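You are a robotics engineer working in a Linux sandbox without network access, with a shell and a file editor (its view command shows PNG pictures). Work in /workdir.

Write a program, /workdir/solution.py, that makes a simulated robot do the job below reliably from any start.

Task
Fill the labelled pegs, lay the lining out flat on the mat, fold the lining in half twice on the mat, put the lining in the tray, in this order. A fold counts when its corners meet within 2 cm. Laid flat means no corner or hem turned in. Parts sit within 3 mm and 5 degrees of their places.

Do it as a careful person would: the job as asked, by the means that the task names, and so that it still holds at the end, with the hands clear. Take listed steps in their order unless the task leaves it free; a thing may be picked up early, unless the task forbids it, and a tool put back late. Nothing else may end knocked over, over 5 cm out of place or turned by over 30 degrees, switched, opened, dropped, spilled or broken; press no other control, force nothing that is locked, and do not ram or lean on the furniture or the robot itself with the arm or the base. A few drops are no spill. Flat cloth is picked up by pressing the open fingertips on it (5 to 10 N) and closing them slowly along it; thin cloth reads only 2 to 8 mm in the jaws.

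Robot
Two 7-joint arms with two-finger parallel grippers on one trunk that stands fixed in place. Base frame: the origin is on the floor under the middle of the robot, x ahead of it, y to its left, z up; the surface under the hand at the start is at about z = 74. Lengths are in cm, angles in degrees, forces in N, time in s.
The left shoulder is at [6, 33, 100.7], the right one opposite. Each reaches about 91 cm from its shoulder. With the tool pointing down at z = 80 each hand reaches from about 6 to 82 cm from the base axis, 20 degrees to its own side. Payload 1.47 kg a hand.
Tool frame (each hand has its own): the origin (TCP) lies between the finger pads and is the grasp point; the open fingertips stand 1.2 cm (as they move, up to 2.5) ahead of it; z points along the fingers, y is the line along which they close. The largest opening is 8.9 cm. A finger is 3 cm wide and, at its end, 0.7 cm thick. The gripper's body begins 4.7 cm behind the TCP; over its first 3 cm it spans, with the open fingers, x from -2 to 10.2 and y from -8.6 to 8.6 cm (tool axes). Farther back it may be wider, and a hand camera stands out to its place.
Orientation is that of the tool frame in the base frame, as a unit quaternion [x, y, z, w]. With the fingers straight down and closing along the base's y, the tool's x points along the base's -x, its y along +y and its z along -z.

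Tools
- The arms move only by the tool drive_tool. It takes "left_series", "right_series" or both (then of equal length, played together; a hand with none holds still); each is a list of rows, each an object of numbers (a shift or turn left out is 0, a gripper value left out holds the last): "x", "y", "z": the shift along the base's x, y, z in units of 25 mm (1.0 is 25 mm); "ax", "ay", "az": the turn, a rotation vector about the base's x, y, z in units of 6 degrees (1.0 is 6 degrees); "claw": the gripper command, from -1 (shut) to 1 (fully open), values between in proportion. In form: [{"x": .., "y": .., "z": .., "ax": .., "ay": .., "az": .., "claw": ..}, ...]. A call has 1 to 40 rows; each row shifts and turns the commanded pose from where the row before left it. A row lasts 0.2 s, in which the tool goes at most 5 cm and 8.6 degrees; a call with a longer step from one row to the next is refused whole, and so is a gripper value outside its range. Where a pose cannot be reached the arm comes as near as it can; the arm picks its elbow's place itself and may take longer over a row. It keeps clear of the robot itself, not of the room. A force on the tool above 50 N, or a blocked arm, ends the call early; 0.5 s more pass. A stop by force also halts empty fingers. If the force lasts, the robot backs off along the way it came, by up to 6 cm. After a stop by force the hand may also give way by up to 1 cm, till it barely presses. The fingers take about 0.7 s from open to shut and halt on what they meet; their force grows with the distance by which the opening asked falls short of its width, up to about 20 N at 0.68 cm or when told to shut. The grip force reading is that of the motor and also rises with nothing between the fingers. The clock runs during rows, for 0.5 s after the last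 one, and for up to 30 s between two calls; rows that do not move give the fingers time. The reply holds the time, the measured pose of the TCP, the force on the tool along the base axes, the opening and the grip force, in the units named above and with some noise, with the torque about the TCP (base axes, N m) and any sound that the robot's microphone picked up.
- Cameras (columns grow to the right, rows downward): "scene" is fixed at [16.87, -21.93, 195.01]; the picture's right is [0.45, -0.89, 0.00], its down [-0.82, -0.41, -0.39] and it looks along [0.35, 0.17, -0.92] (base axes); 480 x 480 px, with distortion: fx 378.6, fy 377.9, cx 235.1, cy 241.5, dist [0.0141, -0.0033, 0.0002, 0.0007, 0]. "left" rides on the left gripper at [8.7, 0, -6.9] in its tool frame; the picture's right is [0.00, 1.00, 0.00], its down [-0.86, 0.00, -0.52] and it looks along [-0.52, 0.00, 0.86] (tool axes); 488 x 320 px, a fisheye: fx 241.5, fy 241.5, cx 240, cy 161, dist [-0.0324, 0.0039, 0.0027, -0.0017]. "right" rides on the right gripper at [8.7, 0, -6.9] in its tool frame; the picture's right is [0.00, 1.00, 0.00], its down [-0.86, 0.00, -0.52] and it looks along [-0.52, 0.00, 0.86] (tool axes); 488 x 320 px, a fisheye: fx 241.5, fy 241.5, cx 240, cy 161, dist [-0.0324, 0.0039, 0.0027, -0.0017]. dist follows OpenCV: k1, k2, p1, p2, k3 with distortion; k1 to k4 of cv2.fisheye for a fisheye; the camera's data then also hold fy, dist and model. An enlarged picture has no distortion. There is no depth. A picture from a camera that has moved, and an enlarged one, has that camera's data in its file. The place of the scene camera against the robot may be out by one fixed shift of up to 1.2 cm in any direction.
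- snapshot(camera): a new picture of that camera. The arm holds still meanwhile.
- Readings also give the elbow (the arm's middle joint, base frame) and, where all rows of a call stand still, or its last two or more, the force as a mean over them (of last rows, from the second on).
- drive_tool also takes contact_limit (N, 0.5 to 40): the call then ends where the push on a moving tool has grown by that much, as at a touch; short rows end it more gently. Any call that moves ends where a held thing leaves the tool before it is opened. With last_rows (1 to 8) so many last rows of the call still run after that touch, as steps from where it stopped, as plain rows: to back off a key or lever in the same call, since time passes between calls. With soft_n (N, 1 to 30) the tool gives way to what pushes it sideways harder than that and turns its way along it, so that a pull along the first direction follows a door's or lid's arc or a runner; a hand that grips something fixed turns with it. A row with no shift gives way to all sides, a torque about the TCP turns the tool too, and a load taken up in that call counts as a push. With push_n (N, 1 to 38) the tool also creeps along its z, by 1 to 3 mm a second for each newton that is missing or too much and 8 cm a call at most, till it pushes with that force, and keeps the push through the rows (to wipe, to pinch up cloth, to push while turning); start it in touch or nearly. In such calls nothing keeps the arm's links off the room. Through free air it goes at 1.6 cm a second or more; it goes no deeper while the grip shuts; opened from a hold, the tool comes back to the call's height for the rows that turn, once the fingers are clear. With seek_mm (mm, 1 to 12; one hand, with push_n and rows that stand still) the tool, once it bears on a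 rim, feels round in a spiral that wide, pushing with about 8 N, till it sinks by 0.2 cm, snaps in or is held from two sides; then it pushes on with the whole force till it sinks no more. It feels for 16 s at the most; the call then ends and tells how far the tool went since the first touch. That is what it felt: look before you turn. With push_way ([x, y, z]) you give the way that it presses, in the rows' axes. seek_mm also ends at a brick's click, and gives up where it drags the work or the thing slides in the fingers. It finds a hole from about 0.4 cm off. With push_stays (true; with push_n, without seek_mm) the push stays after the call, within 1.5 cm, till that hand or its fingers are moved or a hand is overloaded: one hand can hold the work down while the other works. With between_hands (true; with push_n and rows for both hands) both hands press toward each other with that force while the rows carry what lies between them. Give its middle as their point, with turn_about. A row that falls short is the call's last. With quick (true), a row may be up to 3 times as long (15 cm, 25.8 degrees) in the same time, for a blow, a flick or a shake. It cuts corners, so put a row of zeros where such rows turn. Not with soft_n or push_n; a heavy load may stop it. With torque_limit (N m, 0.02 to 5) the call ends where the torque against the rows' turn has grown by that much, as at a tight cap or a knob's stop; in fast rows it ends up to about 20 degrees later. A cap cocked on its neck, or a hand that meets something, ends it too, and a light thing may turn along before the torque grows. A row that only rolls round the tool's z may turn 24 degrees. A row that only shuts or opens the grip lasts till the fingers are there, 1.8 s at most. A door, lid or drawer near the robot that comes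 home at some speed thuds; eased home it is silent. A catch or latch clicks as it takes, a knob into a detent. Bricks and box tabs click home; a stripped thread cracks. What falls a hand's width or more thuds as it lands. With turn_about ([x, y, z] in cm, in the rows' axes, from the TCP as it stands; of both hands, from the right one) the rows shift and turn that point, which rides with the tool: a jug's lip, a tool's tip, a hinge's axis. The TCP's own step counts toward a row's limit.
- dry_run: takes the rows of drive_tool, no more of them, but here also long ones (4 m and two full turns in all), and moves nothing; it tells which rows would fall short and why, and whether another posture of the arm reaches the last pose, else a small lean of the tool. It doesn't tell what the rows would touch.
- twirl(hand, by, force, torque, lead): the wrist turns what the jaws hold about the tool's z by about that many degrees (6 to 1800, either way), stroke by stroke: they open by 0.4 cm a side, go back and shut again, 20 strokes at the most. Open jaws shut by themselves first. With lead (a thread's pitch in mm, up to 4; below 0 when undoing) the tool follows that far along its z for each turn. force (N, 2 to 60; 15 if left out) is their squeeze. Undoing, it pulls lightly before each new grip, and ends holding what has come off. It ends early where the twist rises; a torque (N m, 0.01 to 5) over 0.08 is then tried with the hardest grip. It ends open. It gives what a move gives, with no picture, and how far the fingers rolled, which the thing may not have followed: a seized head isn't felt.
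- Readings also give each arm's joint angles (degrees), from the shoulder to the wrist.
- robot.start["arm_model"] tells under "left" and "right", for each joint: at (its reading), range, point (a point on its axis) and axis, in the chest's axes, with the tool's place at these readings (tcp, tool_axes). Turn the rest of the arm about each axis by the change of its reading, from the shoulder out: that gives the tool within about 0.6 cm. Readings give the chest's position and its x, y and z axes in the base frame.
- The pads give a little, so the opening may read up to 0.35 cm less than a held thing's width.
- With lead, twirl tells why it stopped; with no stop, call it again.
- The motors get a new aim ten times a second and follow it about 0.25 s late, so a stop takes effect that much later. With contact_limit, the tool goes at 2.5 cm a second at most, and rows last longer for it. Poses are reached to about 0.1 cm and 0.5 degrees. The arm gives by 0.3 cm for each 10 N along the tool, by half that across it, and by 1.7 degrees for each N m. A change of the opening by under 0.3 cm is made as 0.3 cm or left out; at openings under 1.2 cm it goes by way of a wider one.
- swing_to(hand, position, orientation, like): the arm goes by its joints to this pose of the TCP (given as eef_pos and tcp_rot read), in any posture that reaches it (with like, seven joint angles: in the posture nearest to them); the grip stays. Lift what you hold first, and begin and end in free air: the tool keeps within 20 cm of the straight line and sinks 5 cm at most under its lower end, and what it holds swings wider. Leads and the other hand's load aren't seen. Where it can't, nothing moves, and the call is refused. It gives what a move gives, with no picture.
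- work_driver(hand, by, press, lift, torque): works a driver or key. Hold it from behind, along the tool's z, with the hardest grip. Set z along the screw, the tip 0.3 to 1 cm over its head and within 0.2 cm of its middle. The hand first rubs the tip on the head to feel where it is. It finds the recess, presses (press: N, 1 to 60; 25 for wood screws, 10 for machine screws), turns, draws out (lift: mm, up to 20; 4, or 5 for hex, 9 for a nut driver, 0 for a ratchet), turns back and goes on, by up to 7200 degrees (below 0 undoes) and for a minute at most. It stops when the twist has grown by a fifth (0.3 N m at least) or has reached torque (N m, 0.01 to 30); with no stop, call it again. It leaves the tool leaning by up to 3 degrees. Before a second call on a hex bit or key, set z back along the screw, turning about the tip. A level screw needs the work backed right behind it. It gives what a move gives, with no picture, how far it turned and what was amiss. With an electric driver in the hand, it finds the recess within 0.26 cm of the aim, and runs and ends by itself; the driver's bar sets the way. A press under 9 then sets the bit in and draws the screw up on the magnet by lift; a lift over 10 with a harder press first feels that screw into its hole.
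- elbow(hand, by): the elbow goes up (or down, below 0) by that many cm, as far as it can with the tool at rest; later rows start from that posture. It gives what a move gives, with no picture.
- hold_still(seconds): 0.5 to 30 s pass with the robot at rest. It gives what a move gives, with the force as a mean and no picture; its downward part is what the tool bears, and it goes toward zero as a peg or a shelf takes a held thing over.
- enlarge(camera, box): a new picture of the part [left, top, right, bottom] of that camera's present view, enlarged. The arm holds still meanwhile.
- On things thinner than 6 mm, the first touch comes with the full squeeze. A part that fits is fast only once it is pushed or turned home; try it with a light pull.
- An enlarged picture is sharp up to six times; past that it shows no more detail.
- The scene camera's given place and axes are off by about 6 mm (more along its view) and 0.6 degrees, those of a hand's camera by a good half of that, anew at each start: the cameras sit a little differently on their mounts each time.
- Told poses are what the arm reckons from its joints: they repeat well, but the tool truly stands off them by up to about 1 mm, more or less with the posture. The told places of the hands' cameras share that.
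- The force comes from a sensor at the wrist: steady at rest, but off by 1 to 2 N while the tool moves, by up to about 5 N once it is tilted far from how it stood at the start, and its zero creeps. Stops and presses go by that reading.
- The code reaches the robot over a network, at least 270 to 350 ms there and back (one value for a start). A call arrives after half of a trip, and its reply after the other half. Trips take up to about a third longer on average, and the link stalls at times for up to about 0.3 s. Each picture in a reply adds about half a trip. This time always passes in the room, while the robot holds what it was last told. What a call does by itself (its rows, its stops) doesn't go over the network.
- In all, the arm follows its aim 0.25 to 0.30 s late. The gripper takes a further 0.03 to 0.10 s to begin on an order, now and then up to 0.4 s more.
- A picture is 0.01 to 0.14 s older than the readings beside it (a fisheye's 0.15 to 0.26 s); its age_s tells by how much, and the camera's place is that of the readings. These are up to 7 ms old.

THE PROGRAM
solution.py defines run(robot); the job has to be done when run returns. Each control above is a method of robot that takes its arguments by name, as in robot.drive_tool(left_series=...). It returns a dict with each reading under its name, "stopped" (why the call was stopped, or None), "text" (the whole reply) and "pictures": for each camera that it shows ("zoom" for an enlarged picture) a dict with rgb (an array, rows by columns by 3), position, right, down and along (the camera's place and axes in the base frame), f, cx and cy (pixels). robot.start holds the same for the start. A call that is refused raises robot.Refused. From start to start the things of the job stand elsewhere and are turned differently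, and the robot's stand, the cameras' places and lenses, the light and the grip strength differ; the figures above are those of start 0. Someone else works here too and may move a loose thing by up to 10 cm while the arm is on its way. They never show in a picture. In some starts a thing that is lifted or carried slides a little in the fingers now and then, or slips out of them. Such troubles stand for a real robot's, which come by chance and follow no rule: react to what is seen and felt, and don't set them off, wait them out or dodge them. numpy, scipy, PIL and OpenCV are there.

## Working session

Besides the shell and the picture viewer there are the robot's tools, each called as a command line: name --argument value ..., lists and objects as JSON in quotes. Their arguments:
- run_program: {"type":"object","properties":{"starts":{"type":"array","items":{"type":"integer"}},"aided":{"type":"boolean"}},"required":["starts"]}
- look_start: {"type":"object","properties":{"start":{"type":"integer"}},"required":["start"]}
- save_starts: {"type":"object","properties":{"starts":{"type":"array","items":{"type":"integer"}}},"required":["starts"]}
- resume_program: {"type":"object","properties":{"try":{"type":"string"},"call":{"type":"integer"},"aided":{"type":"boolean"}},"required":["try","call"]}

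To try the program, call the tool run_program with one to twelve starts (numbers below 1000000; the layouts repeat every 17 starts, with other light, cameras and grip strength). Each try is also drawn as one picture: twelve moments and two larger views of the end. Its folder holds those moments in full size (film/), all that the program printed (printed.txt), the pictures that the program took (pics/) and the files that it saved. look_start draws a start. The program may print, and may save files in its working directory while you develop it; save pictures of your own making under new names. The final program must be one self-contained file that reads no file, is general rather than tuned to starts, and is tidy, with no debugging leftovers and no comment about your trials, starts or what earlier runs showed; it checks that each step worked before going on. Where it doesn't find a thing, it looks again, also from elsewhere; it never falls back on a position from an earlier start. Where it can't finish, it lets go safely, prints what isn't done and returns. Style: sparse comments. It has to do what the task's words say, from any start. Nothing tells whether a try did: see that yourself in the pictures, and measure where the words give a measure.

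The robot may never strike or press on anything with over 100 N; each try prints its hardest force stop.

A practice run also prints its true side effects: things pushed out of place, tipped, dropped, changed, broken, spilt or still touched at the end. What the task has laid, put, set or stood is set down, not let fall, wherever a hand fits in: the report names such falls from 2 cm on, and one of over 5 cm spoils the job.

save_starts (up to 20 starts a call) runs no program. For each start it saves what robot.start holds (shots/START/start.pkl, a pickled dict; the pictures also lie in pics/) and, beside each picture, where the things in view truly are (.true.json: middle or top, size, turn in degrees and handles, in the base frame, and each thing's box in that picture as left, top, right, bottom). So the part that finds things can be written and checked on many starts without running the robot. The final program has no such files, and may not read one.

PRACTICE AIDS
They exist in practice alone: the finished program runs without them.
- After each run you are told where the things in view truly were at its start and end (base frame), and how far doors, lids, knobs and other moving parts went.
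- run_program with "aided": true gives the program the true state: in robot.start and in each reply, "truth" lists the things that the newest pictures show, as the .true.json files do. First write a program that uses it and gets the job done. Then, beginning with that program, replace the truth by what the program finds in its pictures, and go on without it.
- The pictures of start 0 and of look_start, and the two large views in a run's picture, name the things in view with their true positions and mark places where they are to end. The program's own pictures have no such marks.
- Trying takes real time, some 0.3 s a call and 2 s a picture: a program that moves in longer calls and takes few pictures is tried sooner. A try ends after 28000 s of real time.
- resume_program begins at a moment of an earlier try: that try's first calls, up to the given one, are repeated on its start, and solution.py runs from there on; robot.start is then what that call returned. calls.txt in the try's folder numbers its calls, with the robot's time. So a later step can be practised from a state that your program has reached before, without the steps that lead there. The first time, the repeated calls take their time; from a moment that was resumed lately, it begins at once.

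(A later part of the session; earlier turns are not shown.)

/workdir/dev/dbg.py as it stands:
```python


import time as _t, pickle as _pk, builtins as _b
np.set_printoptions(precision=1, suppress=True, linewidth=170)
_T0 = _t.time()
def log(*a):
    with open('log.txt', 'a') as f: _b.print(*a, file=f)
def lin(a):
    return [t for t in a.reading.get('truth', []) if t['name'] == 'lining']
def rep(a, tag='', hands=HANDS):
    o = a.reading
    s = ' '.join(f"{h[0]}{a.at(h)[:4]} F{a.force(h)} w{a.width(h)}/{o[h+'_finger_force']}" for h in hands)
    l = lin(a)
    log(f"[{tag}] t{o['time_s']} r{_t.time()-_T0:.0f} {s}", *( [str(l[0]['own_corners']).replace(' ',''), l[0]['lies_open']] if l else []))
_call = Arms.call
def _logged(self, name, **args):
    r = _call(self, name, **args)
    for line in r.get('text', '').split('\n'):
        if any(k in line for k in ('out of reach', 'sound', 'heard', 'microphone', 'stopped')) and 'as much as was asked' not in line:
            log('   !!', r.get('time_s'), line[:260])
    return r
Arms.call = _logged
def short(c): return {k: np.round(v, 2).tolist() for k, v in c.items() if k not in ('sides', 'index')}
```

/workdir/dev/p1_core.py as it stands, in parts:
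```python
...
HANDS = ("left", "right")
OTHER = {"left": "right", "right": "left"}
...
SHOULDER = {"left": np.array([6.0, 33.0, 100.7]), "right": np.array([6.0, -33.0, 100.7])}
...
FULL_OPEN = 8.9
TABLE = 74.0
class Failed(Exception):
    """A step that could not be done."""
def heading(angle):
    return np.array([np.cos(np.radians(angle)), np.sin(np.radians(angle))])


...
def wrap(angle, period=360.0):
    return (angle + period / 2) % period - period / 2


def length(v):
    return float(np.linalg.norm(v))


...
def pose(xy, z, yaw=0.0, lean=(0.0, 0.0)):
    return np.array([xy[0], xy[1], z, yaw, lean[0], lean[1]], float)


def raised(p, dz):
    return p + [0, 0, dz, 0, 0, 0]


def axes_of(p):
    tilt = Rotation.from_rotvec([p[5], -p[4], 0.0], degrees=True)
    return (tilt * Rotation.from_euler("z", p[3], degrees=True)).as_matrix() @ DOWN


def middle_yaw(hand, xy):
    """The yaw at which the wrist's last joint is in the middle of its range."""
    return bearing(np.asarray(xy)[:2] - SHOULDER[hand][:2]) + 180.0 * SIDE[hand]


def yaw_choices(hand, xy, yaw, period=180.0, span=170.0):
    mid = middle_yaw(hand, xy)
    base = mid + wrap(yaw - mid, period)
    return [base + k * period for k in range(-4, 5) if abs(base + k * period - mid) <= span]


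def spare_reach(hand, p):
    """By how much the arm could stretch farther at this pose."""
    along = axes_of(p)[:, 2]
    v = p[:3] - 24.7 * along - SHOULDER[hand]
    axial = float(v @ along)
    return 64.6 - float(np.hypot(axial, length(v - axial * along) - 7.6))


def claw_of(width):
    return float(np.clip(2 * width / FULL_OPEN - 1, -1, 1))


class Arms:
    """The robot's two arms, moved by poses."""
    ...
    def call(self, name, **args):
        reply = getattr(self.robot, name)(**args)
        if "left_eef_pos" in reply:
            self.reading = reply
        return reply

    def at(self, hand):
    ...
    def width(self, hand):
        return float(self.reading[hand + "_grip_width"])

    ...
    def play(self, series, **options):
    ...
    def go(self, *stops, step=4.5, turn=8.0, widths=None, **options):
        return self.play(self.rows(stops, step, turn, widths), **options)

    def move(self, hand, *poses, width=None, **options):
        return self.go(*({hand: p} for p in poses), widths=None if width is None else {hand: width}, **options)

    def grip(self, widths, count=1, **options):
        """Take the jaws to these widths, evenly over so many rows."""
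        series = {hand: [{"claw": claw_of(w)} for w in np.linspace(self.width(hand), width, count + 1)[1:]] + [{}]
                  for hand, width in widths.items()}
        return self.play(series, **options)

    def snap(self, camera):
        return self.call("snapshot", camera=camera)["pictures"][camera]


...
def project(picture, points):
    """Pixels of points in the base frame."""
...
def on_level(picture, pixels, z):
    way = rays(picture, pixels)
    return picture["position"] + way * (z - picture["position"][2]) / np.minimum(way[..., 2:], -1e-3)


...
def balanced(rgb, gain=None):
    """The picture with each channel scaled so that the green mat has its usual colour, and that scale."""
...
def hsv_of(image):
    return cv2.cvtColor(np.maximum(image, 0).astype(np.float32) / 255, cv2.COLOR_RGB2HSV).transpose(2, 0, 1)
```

View /workdir/tmp/m.png

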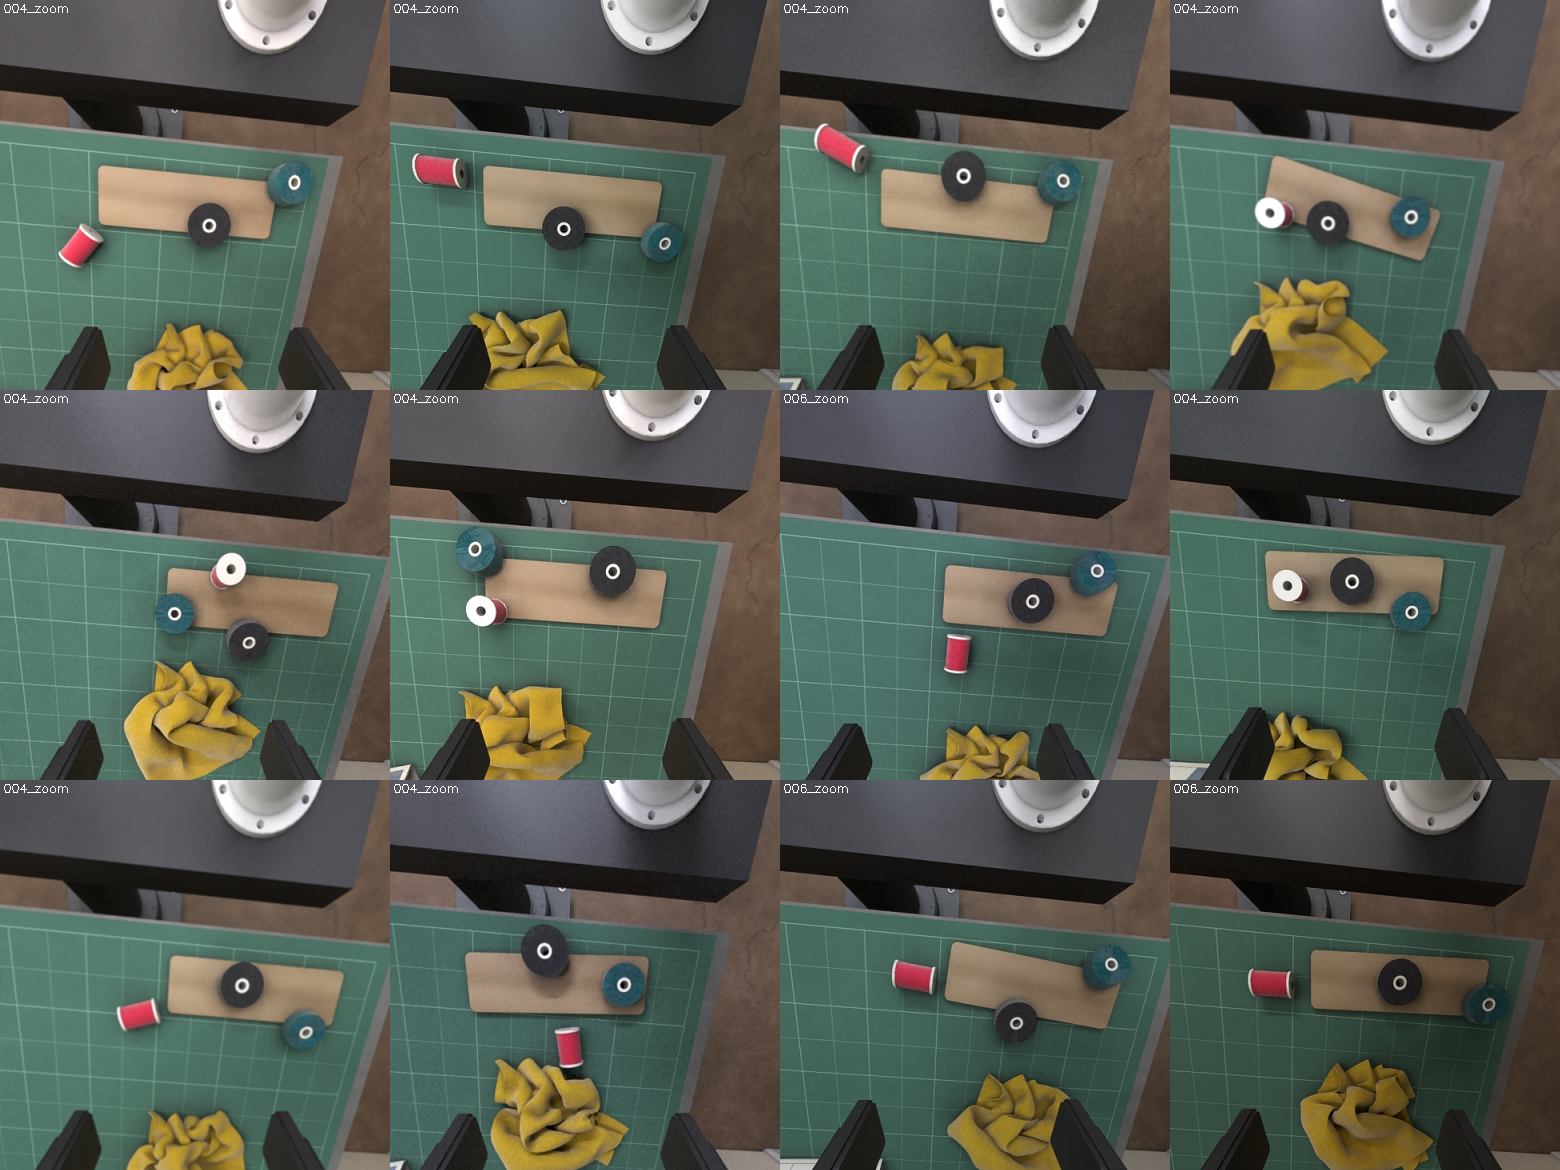

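```bash
cd /workdir; cat > dev/off.py <<'E'
import json, glob, sys, os, numpy as np, cv2
np.set_printoptions(precision=2, suppress=True, linewidth=170)
def load(p):
    d=json.load(open(p[:-4]+'.json'))
    d=dict(d); d['rgb']=cv2.imread(p)[...,::-1].copy()
    for k in ('position','right','down','along'): d[k]=np.array(d[k],float)
    return d
E
cat runs/042_start17/pics/008_right.json; cat runs/042_start17/pics/009_zoom.json; python3 - <<'E'
import sys; sys.path.insert(0,'dev')
exec(open('dev/p1_core.py').read()); from off import *
def plan(pic,c,half,z,cell):
    t=np.arange(-half,half,cell)
    g=np.stack(np.meshgrid(c[0]+t,c[1]+t,indexing='ij'),-1)
    px=project(pic,np.dstack([g,np.full(g.shape[:2],z)])).astype(np.float32)
    return cv2.remap(pic['rgb'],px[...,0],px[...,1],cv2.INTER_CUBIC)
a=plan(load('runs/042_start17/pics/009_zoom.png'),(53.5,-42),4,74.5,0.02)
b=plan(load('runs/042_start17/pics/009_zoom.png'),(53.5,-42),4,79,0.02)
c=plan(load('runs/042_start17/pics/005_zoom.png'),(53.5,-42),4,74.5,0.02)
d=plan(load('runs/042_start24/pics/004_zoom.png'),(30.4,17.8),4,79.8,0.02)
e=plan(load('runs/042_start24/pics/004_zoom.png'),(29,25.2),4,77.3,0.02)
f=plan(load('runs/042_start24/pics/004_zoom.png'),(32,33.5),4,76.8,0.02)
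M=np.vstack([np.hstack([a,b,c]),np.hstack([d,e,f])])
M[::50,:,0]//=2; M[:,::50,0]//=2
cv2.imwrite('tmp/m.png',M[...,::-1])
E
ls start0/pics runs/001*/pics 2>/dev/null | head -30
```

```text
{"position": [44.93, -40.76, 93.04], "right": [0.1388, 0.9903, -0.0061], "down": [0.8499, -0.116, 0.5141], "along": [0.5084, -0.0765, -0.8578], "f": 241.5, "cx": 240.0, "cy": 161.0, "fy": 241.5, "dist": [-0.0324, 0.0039, 0.0027, -0.0017], "model": "fisheye", "age_s": 0.196}{"position": [44.92, -40.76, 93.03], "right": [0.1389, 0.9903, -0.0062], "down": [0.8499, -0.116, 0.5142], "along": [0.5084, -0.0766, -0.8577], "f": 994.3, "cx": 220.7, "cy": 406.5, "age_s": 0.188}start0/pics:
000_left.json
000_left.png
000_right.json
000_right.png
000_scene.json
000_scene.png
```

View /workdir/tmp/m.png

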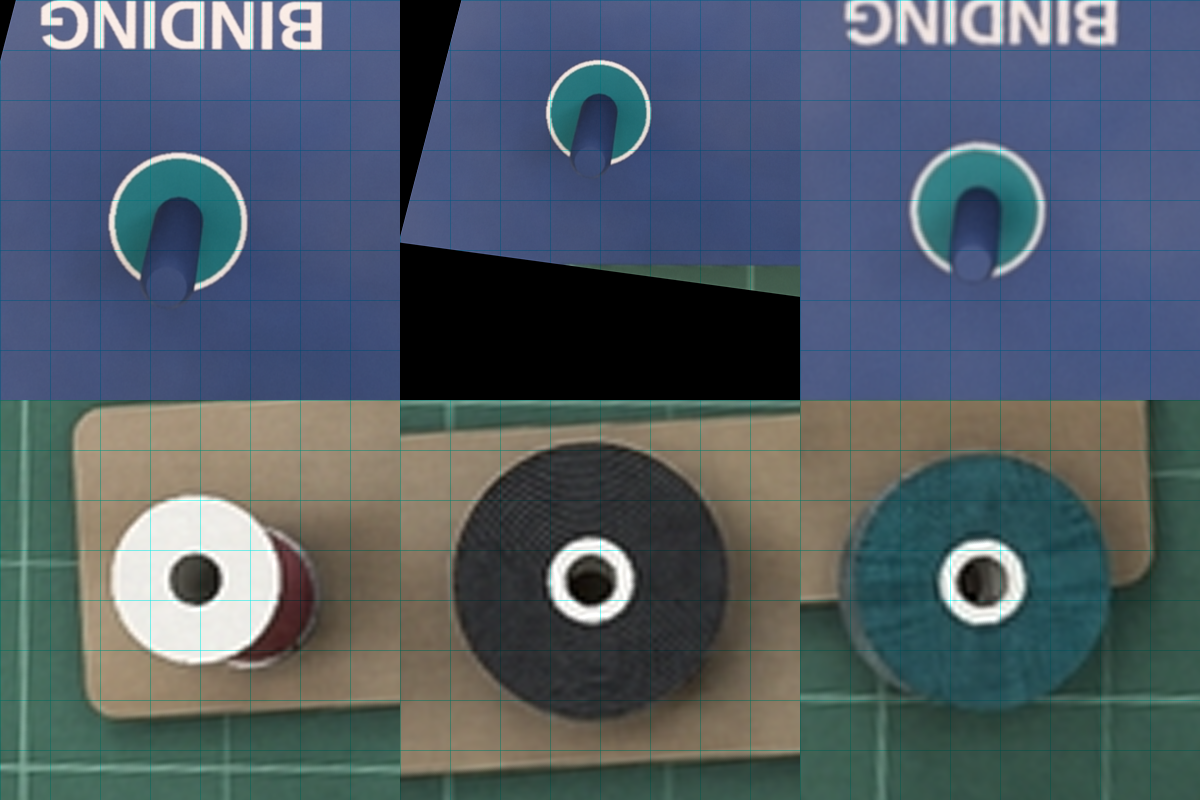

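```bash
cd /workdir
cat > dev/p3_partsee.py <<'E'


# ---------------------------------------------------------------- seeing the parts, the pegs and the board

DECK, PEG_TOP, PEG_RING = 76.5, 79.0, 1.25
PARTS = {"black": dict(name="roll of webbing", radius=2.8, height=2.5, core=0.875),
         "teal": dict(name="roll of binding", radius=2.6, height=2.0, core=0.875),
         "red": dict(name="spool of thread", radius=1.7, height=5.0, core=1.7)}


class Plan:
    """A picture redrawn as seen from straight above, on one level, with its colours sorted."""

    def __init__(self, picture, middle, half, z, cell=0.1):
        self.picture, self.z, self.cell = picture, z, cell
        ticks = np.arange(-half, half + cell / 2, cell)
        self.grid = np.stack(np.meshgrid(middle[0] + ticks, middle[1] + ticks, indexing="ij"), -1)
        image = self.sample(self.grid)
        hue, sat, val = hsv_of(image)
        self.masks = dict(white=image.min(-1) > 135,
                          red=((hue > 330) | (hue < 10)) & (sat > 0.42) & (val > 0.15),
                          teal=(hue > 170) & (hue < 205) & (sat > 0.42),
                          black=(sat < 0.3) & (val > 0.02) & (val < 0.4),
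                          blue=(hue > 208) & (hue < 250) & (sat > 0.28),
                          wood=(hue > 12) & (hue < 42) & (sat > 0.18) & (sat < 0.56) & (val > 0.36))

    def sample(self, points):
        spots = project(self.picture, np.dstack([points, np.full(points.shape[:2], self.z)])).astype(np.float32)
        return cv2.remap(self.picture["image"], spots[..., 0], spots[..., 1], cv2.INTER_LINEAR)

    def share(self, colour, inner, outer):
        """For each place, how much of a ring round it has this colour."""
        ticks = np.arange(-round(outer / self.cell), round(outer / self.cell) + 1) * self.cell
        radius = np.hypot(*np.meshgrid(ticks, ticks))
        ring = ((radius >= inner) & (radius <= outer)).astype(np.float32)
        return cv2.filter2D(self.masks[colour].astype(np.float32), -1, ring / ring.sum(),
                            borderType=cv2.BORDER_CONSTANT)

    def best(self, score, least):
        return self.grid[np.unravel_index(score.argmax(), score.shape)] if score.max() > least else None

    def circle(self, middle, radius):
        """The middle of the bright circle's outer edge, found from a guess."""
        ways = heading(np.arange(0, 360, 6)).T
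        for span in (0.4, 0.25):
            radii = radius + np.linspace(-span, span, 41)
            light = self.sample(middle + ways[:, None] * radii[None, :, None]).min(-1)
            fall = -ndimage.gaussian_filter1d(light, 2.5, axis=1, order=1)
            clear = fall.max(1) > 0.5 * np.percentile(fall.max(1), 75)
            edge = (middle + ways * radii[fall.argmax(1), None])[clear]
            if len(edge) < 12:
                break
            fit = optimize.least_squares(lambda c: np.linalg.norm(edge - c[:2], axis=1) - c[2], [*middle, radius],
                                         loss="cauchy", f_scale=0.03).x
            middle, radius = fit[:2], fit[2]
        self.radius = radius
        return middle

    def blob(self, colour, least):
        """The points of the largest patch of this colour, if it covers so many square cm."""
        mask = ndimage.binary_opening(self.masks[colour], iterations=max(1, round(0.3 / self.cell)))
        labels, _ = ndimage.label(mask)
        counts = np.bincount(labels[mask], minlength=2)
        return self.grid[labels == counts.argmax()] if counts.max() * self.cell ** 2 > least else None


def box_round(points):
    """Middle, direction of the long side, and the two sides of the smallest box round these points."""
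    middle, sides, angle = cv2.minAreaRect(points.astype(np.float32))
    return np.array(middle), angle + (90.0 if sides[0] < sides[1] else 0.0), max(sides), min(sides)


def find_top(picture, colour, near, half, top):
    """The middle of an upright part's top face, which is taken to be at this height."""
    plan = Plan(picture, near, half + 3, top)
    score = 1 - plan.share("white", 0, 0.3)
    if colour == "red":
        score *= plan.share("white", 0.75, 1.45) * (1 - plan.share("white", 2.1, 2.7))
    else:
        score *= np.minimum(plan.share("white", 0.55, 0.85) * 1.6, 1) * plan.share(colour, 1.2, 2.1)
    find_top.score = score.max()
    middle = plan.best(score, 0.7 if colour == "red" else 0.4)
    if middle is not None:
        middle = plan.circle(middle, PARTS[colour]["core"])
        find_top.radius = plan.radius
    return middle


def find_part(picture, colour, near, half, floor):
    """A part's place and, for a spool on its side, the direction of its axis."""
    middle = find_top(picture, colour, near, half, floor + PARTS[colour]["height"])
    if middle is not None:
        return dict(xy=middle, axis=None)
    thread = Plan(picture, near, half + 3, TABLE + 2.7).blob("red", 8) if colour == "red" else None
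    if thread is None:
        return None
    return dict(xy=thread.mean(0), axis=box_round(thread)[1])


def find_peg(picture, colour, near, half):
    """The foot of the empty peg on the disc of this colour."""
    plan = Plan(picture, near, half + 2.5, DECK)
    score = plan.share(colour, 0.5, 1.0) * plan.share("blue", 1.5, 2.3) ** 2
    find_peg.score = score.max()
    middle = plan.best(score, 0.25)
    if middle is not None:
        middle = plan.circle(middle, PEG_RING)
        find_peg.radius = plan.radius
    return middle
E
cat >> dev/off.py <<'E'
def boot(*files):
    g={}
    exec('\n'.join(open('/workdir/dev/'+f).read() for f in files), g); return g
E
cat > dev/t2.py <<'E'
import sys; sys.path.insert(0,'/workdir/dev')
from off import *
globals().update(boot('p1_core.py','p2_clothsee.py','p3_partsee.py'))
def L(p):
    d=load(p); d['image']=balanced(d['rgb'])[0]; return d
N={'black':'roll of black webbing','teal':'roll of teal binding','red':'spool of red thread'}
for d in sorted(glob.glob('runs/042_start*')):
    T={t['name']:t for t in json.load(open(d+'/truth1.json'))}
    p=L(sorted(glob.glob(d+'/pics/*_left.png'))[1]); s=d[-2:]
    for c in PARTS:
        find_top.radius=0
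        f=find_part(p,c,(35,22),28,74.6); t=T[N[c]]
        s+=f" | {c[0]} {find_top.score:.2f} r{find_top.radius:.2f} "+(f"{f['xy']-t['centre'][:2]} {'' if f['axis'] is None else round(wrap(f['axis']-t['yaw']-90,180))}" if f else 'NONE')
    print(s)
    y0=T['mat']['top'][1]
    for q in sorted(glob.glob(d+'/pics/*_right.png'))[1:]:
        p=L(q); s='      '
        for c in PARTS:
            f=find_peg(p,c,(50,-38),22)
            s+=f" | {c[0]} {find_peg.score:.2f} r{find_peg.radius:.2f} {None if f is None else f-[53,y0-34]}"
        print(s)
E
python3 dev/t2.py
```

```text
17 | b 1.00 r0.89 [-0.07  0.37]  | t 0.82 r0.83 [-0.09  0.6 ]  | r 0.56 r0.00 [0.2  0.43] 0
       | b 0.77 r1.38 [-0.31 -8.52] | t 0.74 r1.37 [-0.27 -0.42] | r 0.79 r1.46 [-0.24  7.68]
       | b 0.77 r1.30 [-0.15 -8.35] | t 0.80 r1.29 [-0.09 -0.34] | r 0.81 r1.30 [-0.05  7.68]
18 | b 1.00 r0.89 [-0.27 -0.27]  | t 0.89 r0.80 [-0.08 -0.2 ]  | r 0.34 r0.00 [-0.18 -0.53] 1
       | b 0.75 r1.38 [ 0.12 -8.31] | t 0.79 r1.37 [0.08 0.05] | r 0.78 r1.38 [0.03 8.48]
       | b 0.77 r1.35 [ 0.15 -8.6 ] | t 0.79 r1.35 [ 0.11 -0.03] | r 0.78 r1.35 [0.07 8.5 ]
19 | b 1.00 r0.88 [ 0.45 -0.01]  | t 0.74 r0.80 [ 0.26 -0.12]  | r 0.52 r0.00 [0.45 0.12] 0
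       | b 0.75 r1.39 [ 0.09 -8.46] | t 0.79 r1.37 [ 0.13 -0.25] | r 0.79 r1.44 [0.17 7.91]
       | b 0.75 r1.33 [ 0.23 -8.37] | t 0.80 r1.32 [ 0.28 -0.11] | r 0.80 r1.33 [0.34 8.15]
20 | b 1.00 r0.90 [0.23 0.06]  | t 1.00 r0.90 [ 0.3  -0.03]  | r 1.00 r1.73 [0.24 0.11] 
       | b 0.73 r1.34 [-0.68 -8.37] | t 0.81 r1.35 [-0.68 -0.17] | r 0.79 r1.34 [-0.68  8.11]
       | b 0.75 r1.31 [-0.45 -8.49] | t 0.79 r1.31 [-0.46 -0.2 ] | r 0.79 r1.31 [-0.46  8.1 ]
21 | b 1.00 r0.85 [ 0.75 -0.69]  | t 1.00 r0.87 [ 0.52 -0.48]  | r 1.00 r1.70 [ 0.6  -0.57] 
       | b 0.73 r1.43 [ 0.22 -9.01] | t 0.82 r1.42 [ 0.22 -0.46] | r 0.75 r1.47 [0.17 8.08]
       | b 0.74 r1.42 [ 0.15 -9.33] | t 0.77 r1.41 [ 0.13 -0.48] | r 0.77 r1.42 [0.11 8.4 ]
22 | b 1.00 r0.89 [-0.    0.35]  | t 0.75 r0.85 [ 0.11 -0.04]  | r 0.99 r1.75 [0.3 0.1] 
       | b 0.75 r1.38 [ 0.17 -8.56] | t 0.81 r1.37 [ 0.13 -0.23] | r 0.80 r1.37 [0.07 8.08]
       | b 0.75 r1.34 [ 0.17 -8.62] | t 0.79 r1.33 [ 0.13 -0.19] | r 0.79 r1.32 [0.08 8.18]
23 | b 1.00 r0.87 [ 0.46 -0.73]  | t 0.79 r0.78 [ 0.19 -0.78]  | r 0.53 r0.00 [ 0.56 -0.8 ] -1
       | b 0.75 r1.37 [ 0.13 -8.52] | t 0.81 r1.36 [ 0.1  -0.19] | r 0.79 r1.37 [0.09 8.21]
       | b 0.76 r1.33 [ 0.17 -8.62] | t 0.79 r1.33 [ 0.15 -0.21] | r 0.77 r1.33 [0.12 8.24]
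24 | b 1.00 r0.85 [-0.46 -0.21]  | t 1.00 r0.85 [-0.42 -0.37]  | r 1.00 r1.71 [-0.47 -0.18] 
       | b 0.75 r1.38 [-0.43 -8.44] | t 0.80 r1.37 [-0.39 -0.18] | r 0.80 r1.40 [-0.34  8.08]
       | b 0.77 r1.32 [-0.37 -8.45] | t 0.79 r1.32 [-0.33 -0.18] | r 0.79 r1.33 [-0.3   8.12]
26 | b 1.00 r0.92 [0.31 0.07]  | t 0.85 r0.89 [ 0.58 -0.08]  | r 0.36 r0.00 [0.24 0.06] 0
       | b 0.75 r1.41 [ 0.04 -8.42] | t 0.80 r1.40 [ 0.09 -0.1 ] | r 0.79 r1.51 [0.13 8.25]
       | b 0.76 r1.36 [-0.02 -8.43] | t 0.79 r1.36 [ 0.03 -0.02] | r 0.79 r1.38 [0.07 8.44]
28 | b 1.00 r0.90 [ 0.08 -0.21]  | t 1.00 r0.91 [0.13 0.05]  | r 0.59 r0.00 [ 0.38 -0.09] 0
       | b 0.72 r1.41 [-0.35 -8.16] | t 0.75 r1.41 [-0.38  0.03] | r 0.78 r1.54 [-0.39  8.25]
       | b 0.77 r1.34 [-0.22 -8.19] | t 0.79 r1.33 [-0.23 -0.01] | r 0.79 r1.36 [-0.25  8.18]
31 | b 1.00 r0.83 [-0.13  0.05]  | t 0.72 r0.81 [-0.73  0.13]  | r 0.43 r0.00 [-0.27 -0.03] 1
       | b 0.76 r1.38 [ 0.13 -8.13] | t 0.78 r1.37 [0.11 0.07] | r 0.80 r1.40 [0.14 8.34]
       | b 0.76 r1.34 [ 0.46 -8.42] | t 0.79 r1.34 [ 0.42 -0.12] | r 0.79 r1.35 [0.36 8.24]
33 | b 1.00 r0.87 [-0.04 -0.24]  | t 0.96 r0.88 [-0.11 -0.03]  | r 0.41 r0.00 [ 0.15 -0.43] 1
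       | b 0.76 r1.38 [-0.14 -7.86] | t 0.80 r1.36 [-0.28  0.39] | r 0.80 r1.35 [-0.41  8.69]
       | b 0.77 r1.34 [ 0.01 -7.93] | t 0.78 r1.32 [-0.14  0.43] | r 0.79 r1.32 [-0.31  8.75]
```

```bash
cd /workdir; python3 - <<'E'
import re
s=open('dev/p1_core.py').read()
s=s.replace('''        return self.call("snapshot", camera=camera)["pictures"][camera]
''','''        picture = dict(self.call("snapshot", camera=camera)["pictures"][camera])
        picture["image"] = balanced(picture["rgb"])[0]
        return picture

    def lift(self, hands, by, **options):
        return self.go({hand: raised(self.at(hand), by) for hand in hands}, **options)

    def is_at(self, hand, p):
        return length(self.at(hand)[:3] - p[:3]) < 0.6 and length(self.at(hand)[3:] - p[3:]) < 4
''')
s=s.replace('''def claw_of(width):''','''def reaches(hand, p, spare=1.0):
    wrist = p[:3] - 24.7 * axes_of(p)[:, 2] - SHOULDER[hand]
    return spare_reach(hand, p) > spare and length(wrist) > 16.5


def gap_to_line(points, start, end):
    share = np.clip((points - start) @ (end - start) / max(length(end - start) ** 2, 1e-9), 0, 1)
    return np.linalg.norm(points - start - np.multiply.outer(share, end - start), axis=-1)


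def claw_of(width):''')
open('dev/p1_core.py','w').write(s)
s=open('dev/p3_partsee.py').read()
s=s.replace("DECK, PEG_TOP, PEG_RING = 76.5, 79.0, 1.25","DECK, PEG_TOP, PEG_RING = TABLE + 3.0, TABLE + 5.0, 1.3")
s=re.sub(r"\n *find_(top|peg)\.\w+ = [^\n]*","",s)
s=s.replace("        self.radius = radius\n","")
s=s.replace('''    if middle is not None:
        middle = plan.circle(middle, PARTS[colour]["core"])
    return middle''','''    return None if middle is None else plan.circle(middle, PARTS[colour]["core"])''')
s=s.replace('''    if middle is not None:
        middle = plan.circle(middle, PEG_RING)
    return middle''','''    return None if middle is None else plan.circle(middle, PEG_RING)''')
open('dev/p3_partsee.py','w').write(s)
E
cat > dev/p4_pegs.py <<'E'


# ---------------------------------------------------------------- filling the pegs

REST = {"left": pose([39, 28], 100, 10, [-16, 0]), "right": pose([42, -38], 100, -12, [-16, 0])}
VIEWS = [("left", REST["left"]), ("left", pose([48, 4], 104, 0, [-16, 0])), ("right", REST["right"]),
         ("left", pose([52, 38], 104, 15, [-8, 0]))]
SIGHT = 9.5
PEG_YAW = -40.0


def look_from(arms, hand, view):
    arms.go({hand: view, OTHER[hand]: REST[OTHER[hand]]}, widths={hand: FULL_OPEN})
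    return arms.snap(hand)


def under(picture):
    return on_level(picture, np.array([243.0, 110.0]), TABLE)[:2]


def find_pegs(arms):
    for view in (REST["right"], pose([48, -28], 100, -5, [-10, 0]), pose([46, -48], 100, -28, [-10, 0])):
        picture = look_from(arms, "right", view)
        pegs = {colour: find_peg(picture, colour, under(picture) + [8, 0], 24) for colour in PARTS}
        if all(peg is not None for peg in pegs.values()):
            return pegs
    raise Failed("the pegs are not in view")


def locate(arms, colour):
    """The part of this colour, and the others that the same picture shows."""
    for hand, view in VIEWS:
        picture = look_from(arms, hand, view)
        parts = {each: find_part(picture, each, under(picture), 26, TABLE + 0.6) for each in PARTS}
        if parts[colour]:
            return parts.pop(colour), {each: part for each, part in parts.items() if part}
    raise Failed(f"the {PARTS[colour]['name']} is not in view")


def grasps(arms, hand, colour, part, others):
    """The poses in which this hand can take the part, the best first."""
    xy, size = part["xy"], PARTS[colour]
    if part["axis"] is None:
        z = max(TABLE + 3.2, TABLE + size["height"] + 0.3)
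        poses = [pose(xy, z, middle_yaw(hand, xy) + turn) for turn in range(-165, 166, 15)]
    else:
        poses = [pose(xy, TABLE + 3.0, yaw, 15 * heading(yaw)) for yaw in yaw_choices(hand, xy, part["axis"])]

    def cost(p):
        camera, jaws = xy - 10 * heading(p[3]), (size["radius"] + 4) * heading(p[3] + 90)
        room = min([gap_to_line(other["xy"], xy - jaws, xy + jaws) - 4.5 for other in others.values()] + [1.5])
        return -room + 0.2 * max(0, 20 - length(camera - SHOULDER[hand][:2])) + abs(p[3] - arms.at(hand)[3]) / 200

    return sorted((p for p in poses if reaches(hand, p)), key=cost)


def set_down(arms, hand, z):
    arms.move(hand, np.r_[arms.at(hand)[:2], z, arms.at(hand)[3:]], step=0.4, contact_limit=3)


def holds(arms, hand, colour):
    return abs(arms.width(hand) - 2 * PARTS[colour]["radius"]) < 0.7


def take(arms, hand, colour, grasp, rise):
    """Go down over the part with the jaws a little wider than it, grip it and lift it."""
    arms.move(hand, raised(grasp, 3.5))
    if arms.move(hand, grasp, step=0.5, contact_limit=4)["stopped"]:
        arms.lift([hand], 0.5)
    if arms.at(hand)[2] > grasp[2] + 1.3:
        raise Failed("something is under the fingers")
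    arms.grip({hand: 2 * PARTS[colour]["radius"] - 1.2}, 4)
    arms.grip({hand: 0})
    arms.lift([hand], rise, step=2)
    if not holds(arms, hand, colour):
        raise Failed("the grip missed")


def stand_on_mat(arms, colour, spot):
    """Bring the part to a free spot that the right hand reaches, and stand it there."""
    part, others = locate(arms, colour)
    size = PARTS[colour]
    hand = "left" if grasps(arms, "left", colour, part, others) else "right"
    for _ in range(4):
        for grasp in grasps(arms, hand, colour, part, others)[:3]:
            arms.go({hand: raised(grasp, 9), OTHER[hand]: REST[OTHER[hand]]}, widths={hand: 2 * size["radius"] + 2.6})
            if arms.is_at(hand, raised(grasp, 9)):
                break
        else:
            raise Failed(f"the {size['name']} is out of reach")
        before, part = part, find_part(arms.snap(hand), colour, part["xy"], 11, TABLE + 0.6)
        if part is None:
            raise Failed(f"the {size['name']} has gone")
        lying = part["axis"] is not None
        if length(part["xy"] - before["xy"]) < 1.5 and lying == (before["axis"] is not None):
            break
    grasp[:2] = part["xy"]
    log('part', colour, part, grasp)
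    standing = [o["xy"] for each, o in others.items() if each == "red" and o["axis"] is None]
    rise = 6.5 if any(gap_to_line(xy, part["xy"], spot) < 9 for xy in standing) else 4.2
    take(arms, hand, colour, grasp, rise)
    rep(arms, 'taken', [hand])
    z = arms.at(hand)[2]
    if lying:
        yaw = middle_yaw(hand, spot)
        arms.move(hand, pose(spot, z, yaw, 15 * heading(yaw)), pose(spot, TABLE + 5, yaw, -75 * heading(yaw)), step=3)
    else:
        yaw = min(yaw_choices(hand, spot, grasp[3], 30, 160), key=lambda y: abs(y - grasp[3]))
        arms.move(hand, pose(spot, z, yaw), pose(spot, grasp[2] + 1, yaw), step=3)
    rep(arms, 'carried', [hand]); log(arms.at(hand), arms.reading[hand + '_joint angles'])
    if not holds(arms, hand, colour):
        raise Failed(f"the {size['name']} slipped out")
    set_down(arms, hand, TABLE + 1.8)
    rep(arms, 'set', [hand])
    arms.grip({hand: 2 * size["radius"] + 2.6}, 2)
    arms.lift([hand], 9)
    if lying:
        arms.move(hand, pose(spot, 92, yaw))


def sight(arms, xy, z, find):
    """Bring the right hand straight over what `find` shows; the same view each time cancels the camera's errors."""
    for _ in range(3):
        arms.go({"right": pose(xy, z + SIGHT, PEG_YAW), "left": REST["left"]}, step=3.5)
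        picture = arms.snap("right")
        before, xy = xy, find(picture, xy)
        if xy is None:
            break
        if length(xy - before) < 1.2:
            return xy, picture
    raise Failed("it is not where it was seen")


def is_seated(arms, colour, peg):
    top = DECK + PARTS[colour]["height"]
    arms.move("right", pose(peg, top + SIGHT, PEG_YAW))
    xy = find_top(arms.snap("right"), colour, peg, 3, top)
    log('seated', None if xy is None else (xy - peg) * 10)
    return xy is not None and length(xy - peg) < 0.5


def put_on_peg(arms, colour, spot, pegs):
    size = PARTS[colour]
    top = TABLE + size["height"]
    arms.grip({"right": 2 * size["radius"] + 2.6})
    xy, _ = sight(arms, spot, top, lambda picture, near: find_top(picture, colour, near, 11, top))
    grasp = pose(xy, max(TABLE + 2.6, top), PEG_YAW)
    take(arms, "right", colour, grasp, 4.2)
    rep(arms, 'regrip', ['right'])
    arms.move("right", pose(pegs[colour] - [8, 0], grasp[2] + 4.6, PEG_YAW),
              pose(pegs[colour] - [5, 0], DECK + SIGHT, PEG_YAW), step=3)
    pegs[colour], picture = sight(arms, pegs[colour], DECK, lambda picture, near: find_peg(picture, colour, near, 11))
    here, across = arms.at("right"), heading(PEG_YAW + 90)
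    held = find_top(picture, colour, here[:2], 1.5, here[2] + top - grasp[2])
    if held is None or not holds(arms, "right", colour):
        raise Failed(f"the {size['name']} slipped")
    log('held mm', (held - here[:2]) @ heading(PEG_YAW) * 10, (held - here[:2]) @ across * 10)
    seat = pose(pegs[colour] - across * ((held - here[:2]) @ across), grasp[2] + DECK - TABLE, PEG_YAW)
    arms.move("right", raised(seat, PEG_TOP - DECK + 1.2), step=2)
    set_down(arms, "right", seat[2] - 1)
    rep(arms, 'down', ['right']); log('over seat', arms.at('right')[2] - seat[2])
    if arms.at("right")[2] > seat[2] + 0.7:
        r = arms.play({"right": [{}] * 2}, push_n=6, seek_mm=6)
        rep(arms, 'sought', ['right']); log(r['text'][:400])
    if arms.at("right")[2] > seat[2] + 1.2:
        arms.lift(["right"], 2)
        arms.move("right", pose(spot, arms.at("right")[2], PEG_YAW), step=3)
        raise Failed(f"the {size['name']} does not go on its peg")
    arms.grip({"right": 2 * size["radius"] + 1.6}, 2)
    arms.lift(["right"], 6)


def let_go(arms):
    """Set down whatever the hands hold, open them and raise them."""
    for hand in HANDS:
        if arms.reading[hand + "_finger_force"] > 5 and arms.width(hand) > 1.5:
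            set_down(arms, hand, TABLE + 1.8)
        arms.grip({hand: min(FULL_OPEN, arms.width(hand) + 2.5)})
        arms.lift([hand], max(0.0, 88 - arms.at(hand)[2]))


def fill_pegs(arms):
    pegs = find_pegs(arms)
    log(pegs)
    spot = np.array([39.0, max(peg[1] for peg in pegs.values()) + 22])
    for colour, size in PARTS.items():
        for _ in range(5):
            try:
                stand_on_mat(arms, colour, spot)
                put_on_peg(arms, colour, spot, pegs)
            except Failed as trouble:
                log('TROUBLE', trouble)
                let_go(arms)
            if is_seated(arms, colour, pegs[colour]):
                break
        else:
            raise Failed(f"the {size['name']} is not on its peg")
E
cat > dev/build.sh <<'E'
#!/bin/bash
cd /workdir/dev; cat p1_core.py p2_clothsee.py p3_partsee.py p4_pegs.py dbg.py "$@" > ../solution.py; python3 -m py_compile ../solution.py
E
cat > dev/e26.py <<'E'
def run(robot):
    a = Arms(robot)
    try:
        fill_pegs(a)
    except Failed as e:
        print('FAILED', e)
    print(a.reading['time_s'], round(_t.time()-_T0))
E
dev/build.sh e26.py; cat dev/p3_partsee.py | tail -40
```

```text
        labels, _ = ndimage.label(mask)
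        counts = np.bincount(labels[mask], minlength=2)
        return self.grid[labels == counts.argmax()] if counts.max() * self.cell ** 2 > least else None


def box_round(points):
    """Middle, direction of the long side, and the two sides of the smallest box round these points."""
    middle, sides, angle = cv2.minAreaRect(points.astype(np.float32))
    return np.array(middle), angle + (90.0 if sides[0] < sides[1] else 0.0), max(sides), min(sides)


def find_top(picture, colour, near, half, top):
    """The middle of an upright part's top face, which is taken to be at this height."""
    plan = Plan(picture, near, half + 3, top)
    score = 1 - plan.share("white", 0, 0.3)
    if colour == "red":
        score *= plan.share("white", 0.75, 1.45) * (1 - plan.share("white", 2.1, 2.7))
    else:
        score *= np.minimum(plan.share("white", 0.55, 0.85) * 1.6, 1) * plan.share(colour, 1.2, 2.1)
    middle = plan.best(score, 0.7 if colour == "red" else 0.4)
    return None if middle is None else plan.circle(middle, PARTS[colour]["core"])


def find_part(picture, colour, near, half, floor):
    """A part's place and, for a spool on its side, the direction of its axis."""
    middle = find_top(picture, colour, near, half, floor + PARTS[colour]["height"])
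    if middle is not None:
        return dict(xy=middle, axis=None)
    thread = Plan(picture, near, half + 3, TABLE + 2.7).blob("red", 8) if colour == "red" else None
    if thread is None:
        return None
    return dict(xy=thread.mean(0), axis=box_round(thread)[1])


def find_peg(picture, colour, near, half):
    """The foot of the empty peg on the disc of this colour."""
    plan = Plan(picture, near, half + 2.5, DECK)
    score = plan.share(colour, 0.5, 1.0) * plan.share("blue", 1.5, 2.3) ** 2
    middle = plan.best(score, 0.25)
    return None if middle is None else plan.circle(middle, PEG_RING)
```

run_program --starts '[0,1,3,11]' --aided true

```text
start 0: the program ran to its end; ended at 202 s after 112 calls; force stops 0; side effects: none; picture: runs/043_start0/film.png
truly, at the start (base frame, cm): spool of red thread middle [36.8, 11.4, 75.6], turned 52.0 degrees; roll of teal binding middle [26.4, 38.6, 75.5], turned -125.0 degrees; roll of black webbing middle [32.6, 28.5, 76.0], turned 158.0 degrees; lining middle [57.3, 28.3, 76.0], its own corners [[54.2, 32.3, 74.1], [47.8, 23.9, 75.5], [66.3, 27.6, 74.1], [61.6, 40.4, 74.1]], 24% lying open; mat top [54.5, -8.0, 74.0], turned -90.0 degrees; tray top [37.7, -42.0, 74.5], turned -90.0 degrees; trimmings board middle [30.0, 25.5, 74.4], turned -90.0 degrees; leaflet middle [74.5, -19.9, 87.3], turned -85.0 degrees; tray middle [41.5, -42.0, 76.5], turned -90.0 degrees
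truly, at the end (base frame, cm): spool of red thread middle [52.8, -33.8, 79.3], turned 82.0 degrees; roll of teal binding middle [52.7, -42.0, 77.8], turned -123.0 degrees; roll of black webbing middle [52.8, -50.3, 78.0], turned 157.0 degrees; lining middle [57.3, 28.3, 76.0], its own corners [[54.2, 32.3, 74.1], [47.8, 23.9, 75.5], [66.3, 27.6, 74.1], [61.6, 40.4, 74.1]], 24% lying open; mat top [54.5, -8.0, 74.0], turned -90.0 degrees; tray top [37.6, -42.0, 74.5], turned -90.0 degrees; tray middle [41.5, -42.0, 76.5], turned -90.0 degrees; leaflet middle [74.5, -19.9, 87.3], turned -85.0 degrees; trimmings board middle [30.0, 25.5, 74.4], turned -90.0 degrees; teal cord lock barrel middle [56.0, -74.5, 76.4], turned -90.0 degrees; red cord lock barrel middle [62.0, -74.5, 76.4], turned -90.0 degrees
201.1 242

start 1: the program ran to its end; ended at 134 s after 82 calls; force stops 0; side effects: none; picture: runs/043_start1/film.png
truly, at the start (base frame, cm): spool of red thread middle [27.6, 8.7, 75.6], turned -1.0 degrees; roll of teal binding middle [34.1, 38.4, 75.5], turned -111.0 degrees; roll of black webbing middle [33.4, 24.6, 76.0], turned -105.0 degrees; lining middle [55.8, 19.5, 75.9], its own corners [[51.1, 24.7, 74.1], [47.3, 11.3, 76.0], [65.6, 21.2, 74.1], [57.8, 33.4, 74.1]], 25% lying open; mat top [54.5, -8.0, 74.0], turned -90.0 degrees; tray top [37.7, -42.0, 74.5], turned -90.0 degrees; trimmings board middle [30.0, 25.5, 74.4], turned -90.0 degrees; leaflet middle [73.4, -6.7, 87.3], turned -97.0 degrees; tray middle [41.5, -42.0, 76.5], turned -90.0 degrees
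truly, at the end (base frame, cm): spool of red thread middle [27.6, 8.7, 75.6], turned -1.0 degrees; roll of teal binding middle [34.1, 38.4, 75.5], turned -111.0 degrees; roll of black webbing middle [45.6, -50.4, 75.7], turned -118.0 degrees; lining middle [55.8, 19.5, 75.9], its own corners [[51.1, 24.7, 74.1], [47.3, 11.3, 76.0], [65.6, 21.2, 74.1], [57.8, 33.4, 74.1]], 25% lying open; mat top [54.5, -8.0, 74.0], turned -90.0 degrees; tray top [37.7, -42.0, 74.5], turned -90.0 degrees; leaflet middle [73.4, -6.7, 87.3], turned -97.0 degrees; tray middle [41.5, -42.0, 76.5], turned -90.0 degrees; teal cord lock barrel middle [56.0, -74.5, 76.4], turned -90.0 degrees; red cord lock barrel middle [62.0, -74.5, 76.4], turned -90.0 degrees; barrel block middle [62.0, -74.5, 74.6], turned -90.0 degrees; black cord lock barrel middle [68.0, -74.5, 76.4], turned -90.0 degrees
FAILED the roll of webbing is not on its peg
133.4 170

start 3: the program ran to its end; ended at 222 s after 131 calls; force stops 0; side effects: none; picture: runs/043_start3/film.png
truly, at the start (base frame, cm): spool of red thread middle [31.9, 15.8, 77.3], turned -26.0 degrees; roll of teal binding middle [30.7, 33.3, 75.8], turned 163.0 degrees; roll of black webbing middle [32.5, 22.4, 76.0], turned -97.0 degrees; lining middle [49.7, 19.2, 76.0], its own corners [[46.0, 21.7, 74.1], [41.8, 11.9, 75.5], [58.5, 20.6, 74.1], [52.6, 33.5, 74.1]], 28% lying open; mat top [54.5, -8.0, 74.0], turned -90.0 degrees; tray top [37.7, -42.0, 74.5], turned -90.0 degrees; trimmings board middle [30.6, 25.6, 74.4], turned -102.0 degrees; leaflet middle [77.5, -13.3, 87.3], turned -72.0 degrees; tray middle [41.5, -42.0, 76.5], turned -90.0 degrees
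truly, at the end (base frame, cm): spool of red thread middle [31.9, 15.8, 77.3], turned -26.0 degrees; roll of teal binding middle [51.6, -42.1, 77.8], turned 163.0 degrees; roll of black webbing middle [51.7, -50.3, 78.0], turned -97.0 degrees; lining middle [49.7, 19.2, 76.0], its own corners [[46.0, 21.7, 74.1], [41.8, 11.9, 75.5], [58.5, 20.6, 74.1], [52.6, 33.5, 74.1]], 28% lying open; mat top [54.5, -8.0, 74.0], turned -90.0 degrees; tray top [36.6, -42.1, 74.5], turned -90.0 degrees; tray middle [40.4, -42.1, 76.5], turned -90.0 degrees; trimmings board middle [30.6, 25.6, 74.4], turned -102.0 degrees; teal cord lock barrel middle [56.0, -74.5, 76.4], turned -90.0 degrees; red cord lock barrel middle [62.0, -74.5, 76.4], turned -90.0 degrees; barrel block middle [62.0, -74.5, 74.6], turned -90.0 degrees; leaflet middle [77.5, -13.3, 87.3], turned -72.0 degrees; black cord lock barrel middle [68.0, -74.5, 76.4], turned -90.0 degrees
FAILED the roll of binding is not on its peg
221.2 282

start 11: the program ran to its end; ended at 223 s after 129 calls; force stops 0; side effects: none; picture: runs/043_start11/film.png
truly, at the start (base frame, cm): spool of red thread middle [38.5, 25.6, 75.6], turned 101.0 degrees; roll of teal binding middle [29.8, 31.9, 75.8], turned -87.0 degrees; roll of black webbing middle [26.8, 21.8, 76.0], turned -31.0 degrees; lining middle [50.6, 23.6, 75.8], its own corners [[46.6, 25.4, 74.1], [41.3, 15.2, 75.6], [58.1, 24.5, 74.1], [51.8, 36.3, 74.1]], 23% lying open; mat top [54.5, -8.0, 74.0], turned -90.0 degrees; tray top [37.7, -42.0, 74.5], turned -90.0 degrees; leaflet middle [74.2, -18.7, 87.3], turned -76.0 degrees; trimmings board middle [30.3, 23.4, 74.4], turned -87.0 degrees; tray middle [41.5, -42.0, 76.5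], turned -90.0 degrees
truly, at the end (base frame, cm): spool of red thread middle [52.7, -33.9, 79.3], turned 170.0 degrees; roll of teal binding middle [52.8, -42.1, 77.8], turned -63.0 degrees; roll of black webbing middle [52.7, -50.3, 78.0], turned -53.0 degrees; lining middle [50.6, 23.6, 75.8], its own corners [[46.6, 25.4, 74.1], [41.3, 15.2, 75.6], [58.1, 24.5, 74.1], [51.8, 36.3, 74.1]], 23% lying open; mat top [54.5, -8.0, 74.0], turned -90.0 degrees; tray top [37.6, -42.0, 74.5], turned -90.0 degrees; tray middle [41.5, -42.0, 76.5], turned -90.0 degrees; leaflet middle [74.2, -18.7, 87.3], turned -76.0 degrees; trimmings board middle [30.3, 23.4, 74.4], turned -87.0 degrees; teal cord lock barrel middle [56.0, -74.5, 76.4], turned -90.0 degrees; red cord lock barrel middle [62.0, -74.5, 76.4], turned -90.0 degrees; barrel block middle [62.0, -74.5, 74.6], turned -90.0 degrees
222.0 258
```

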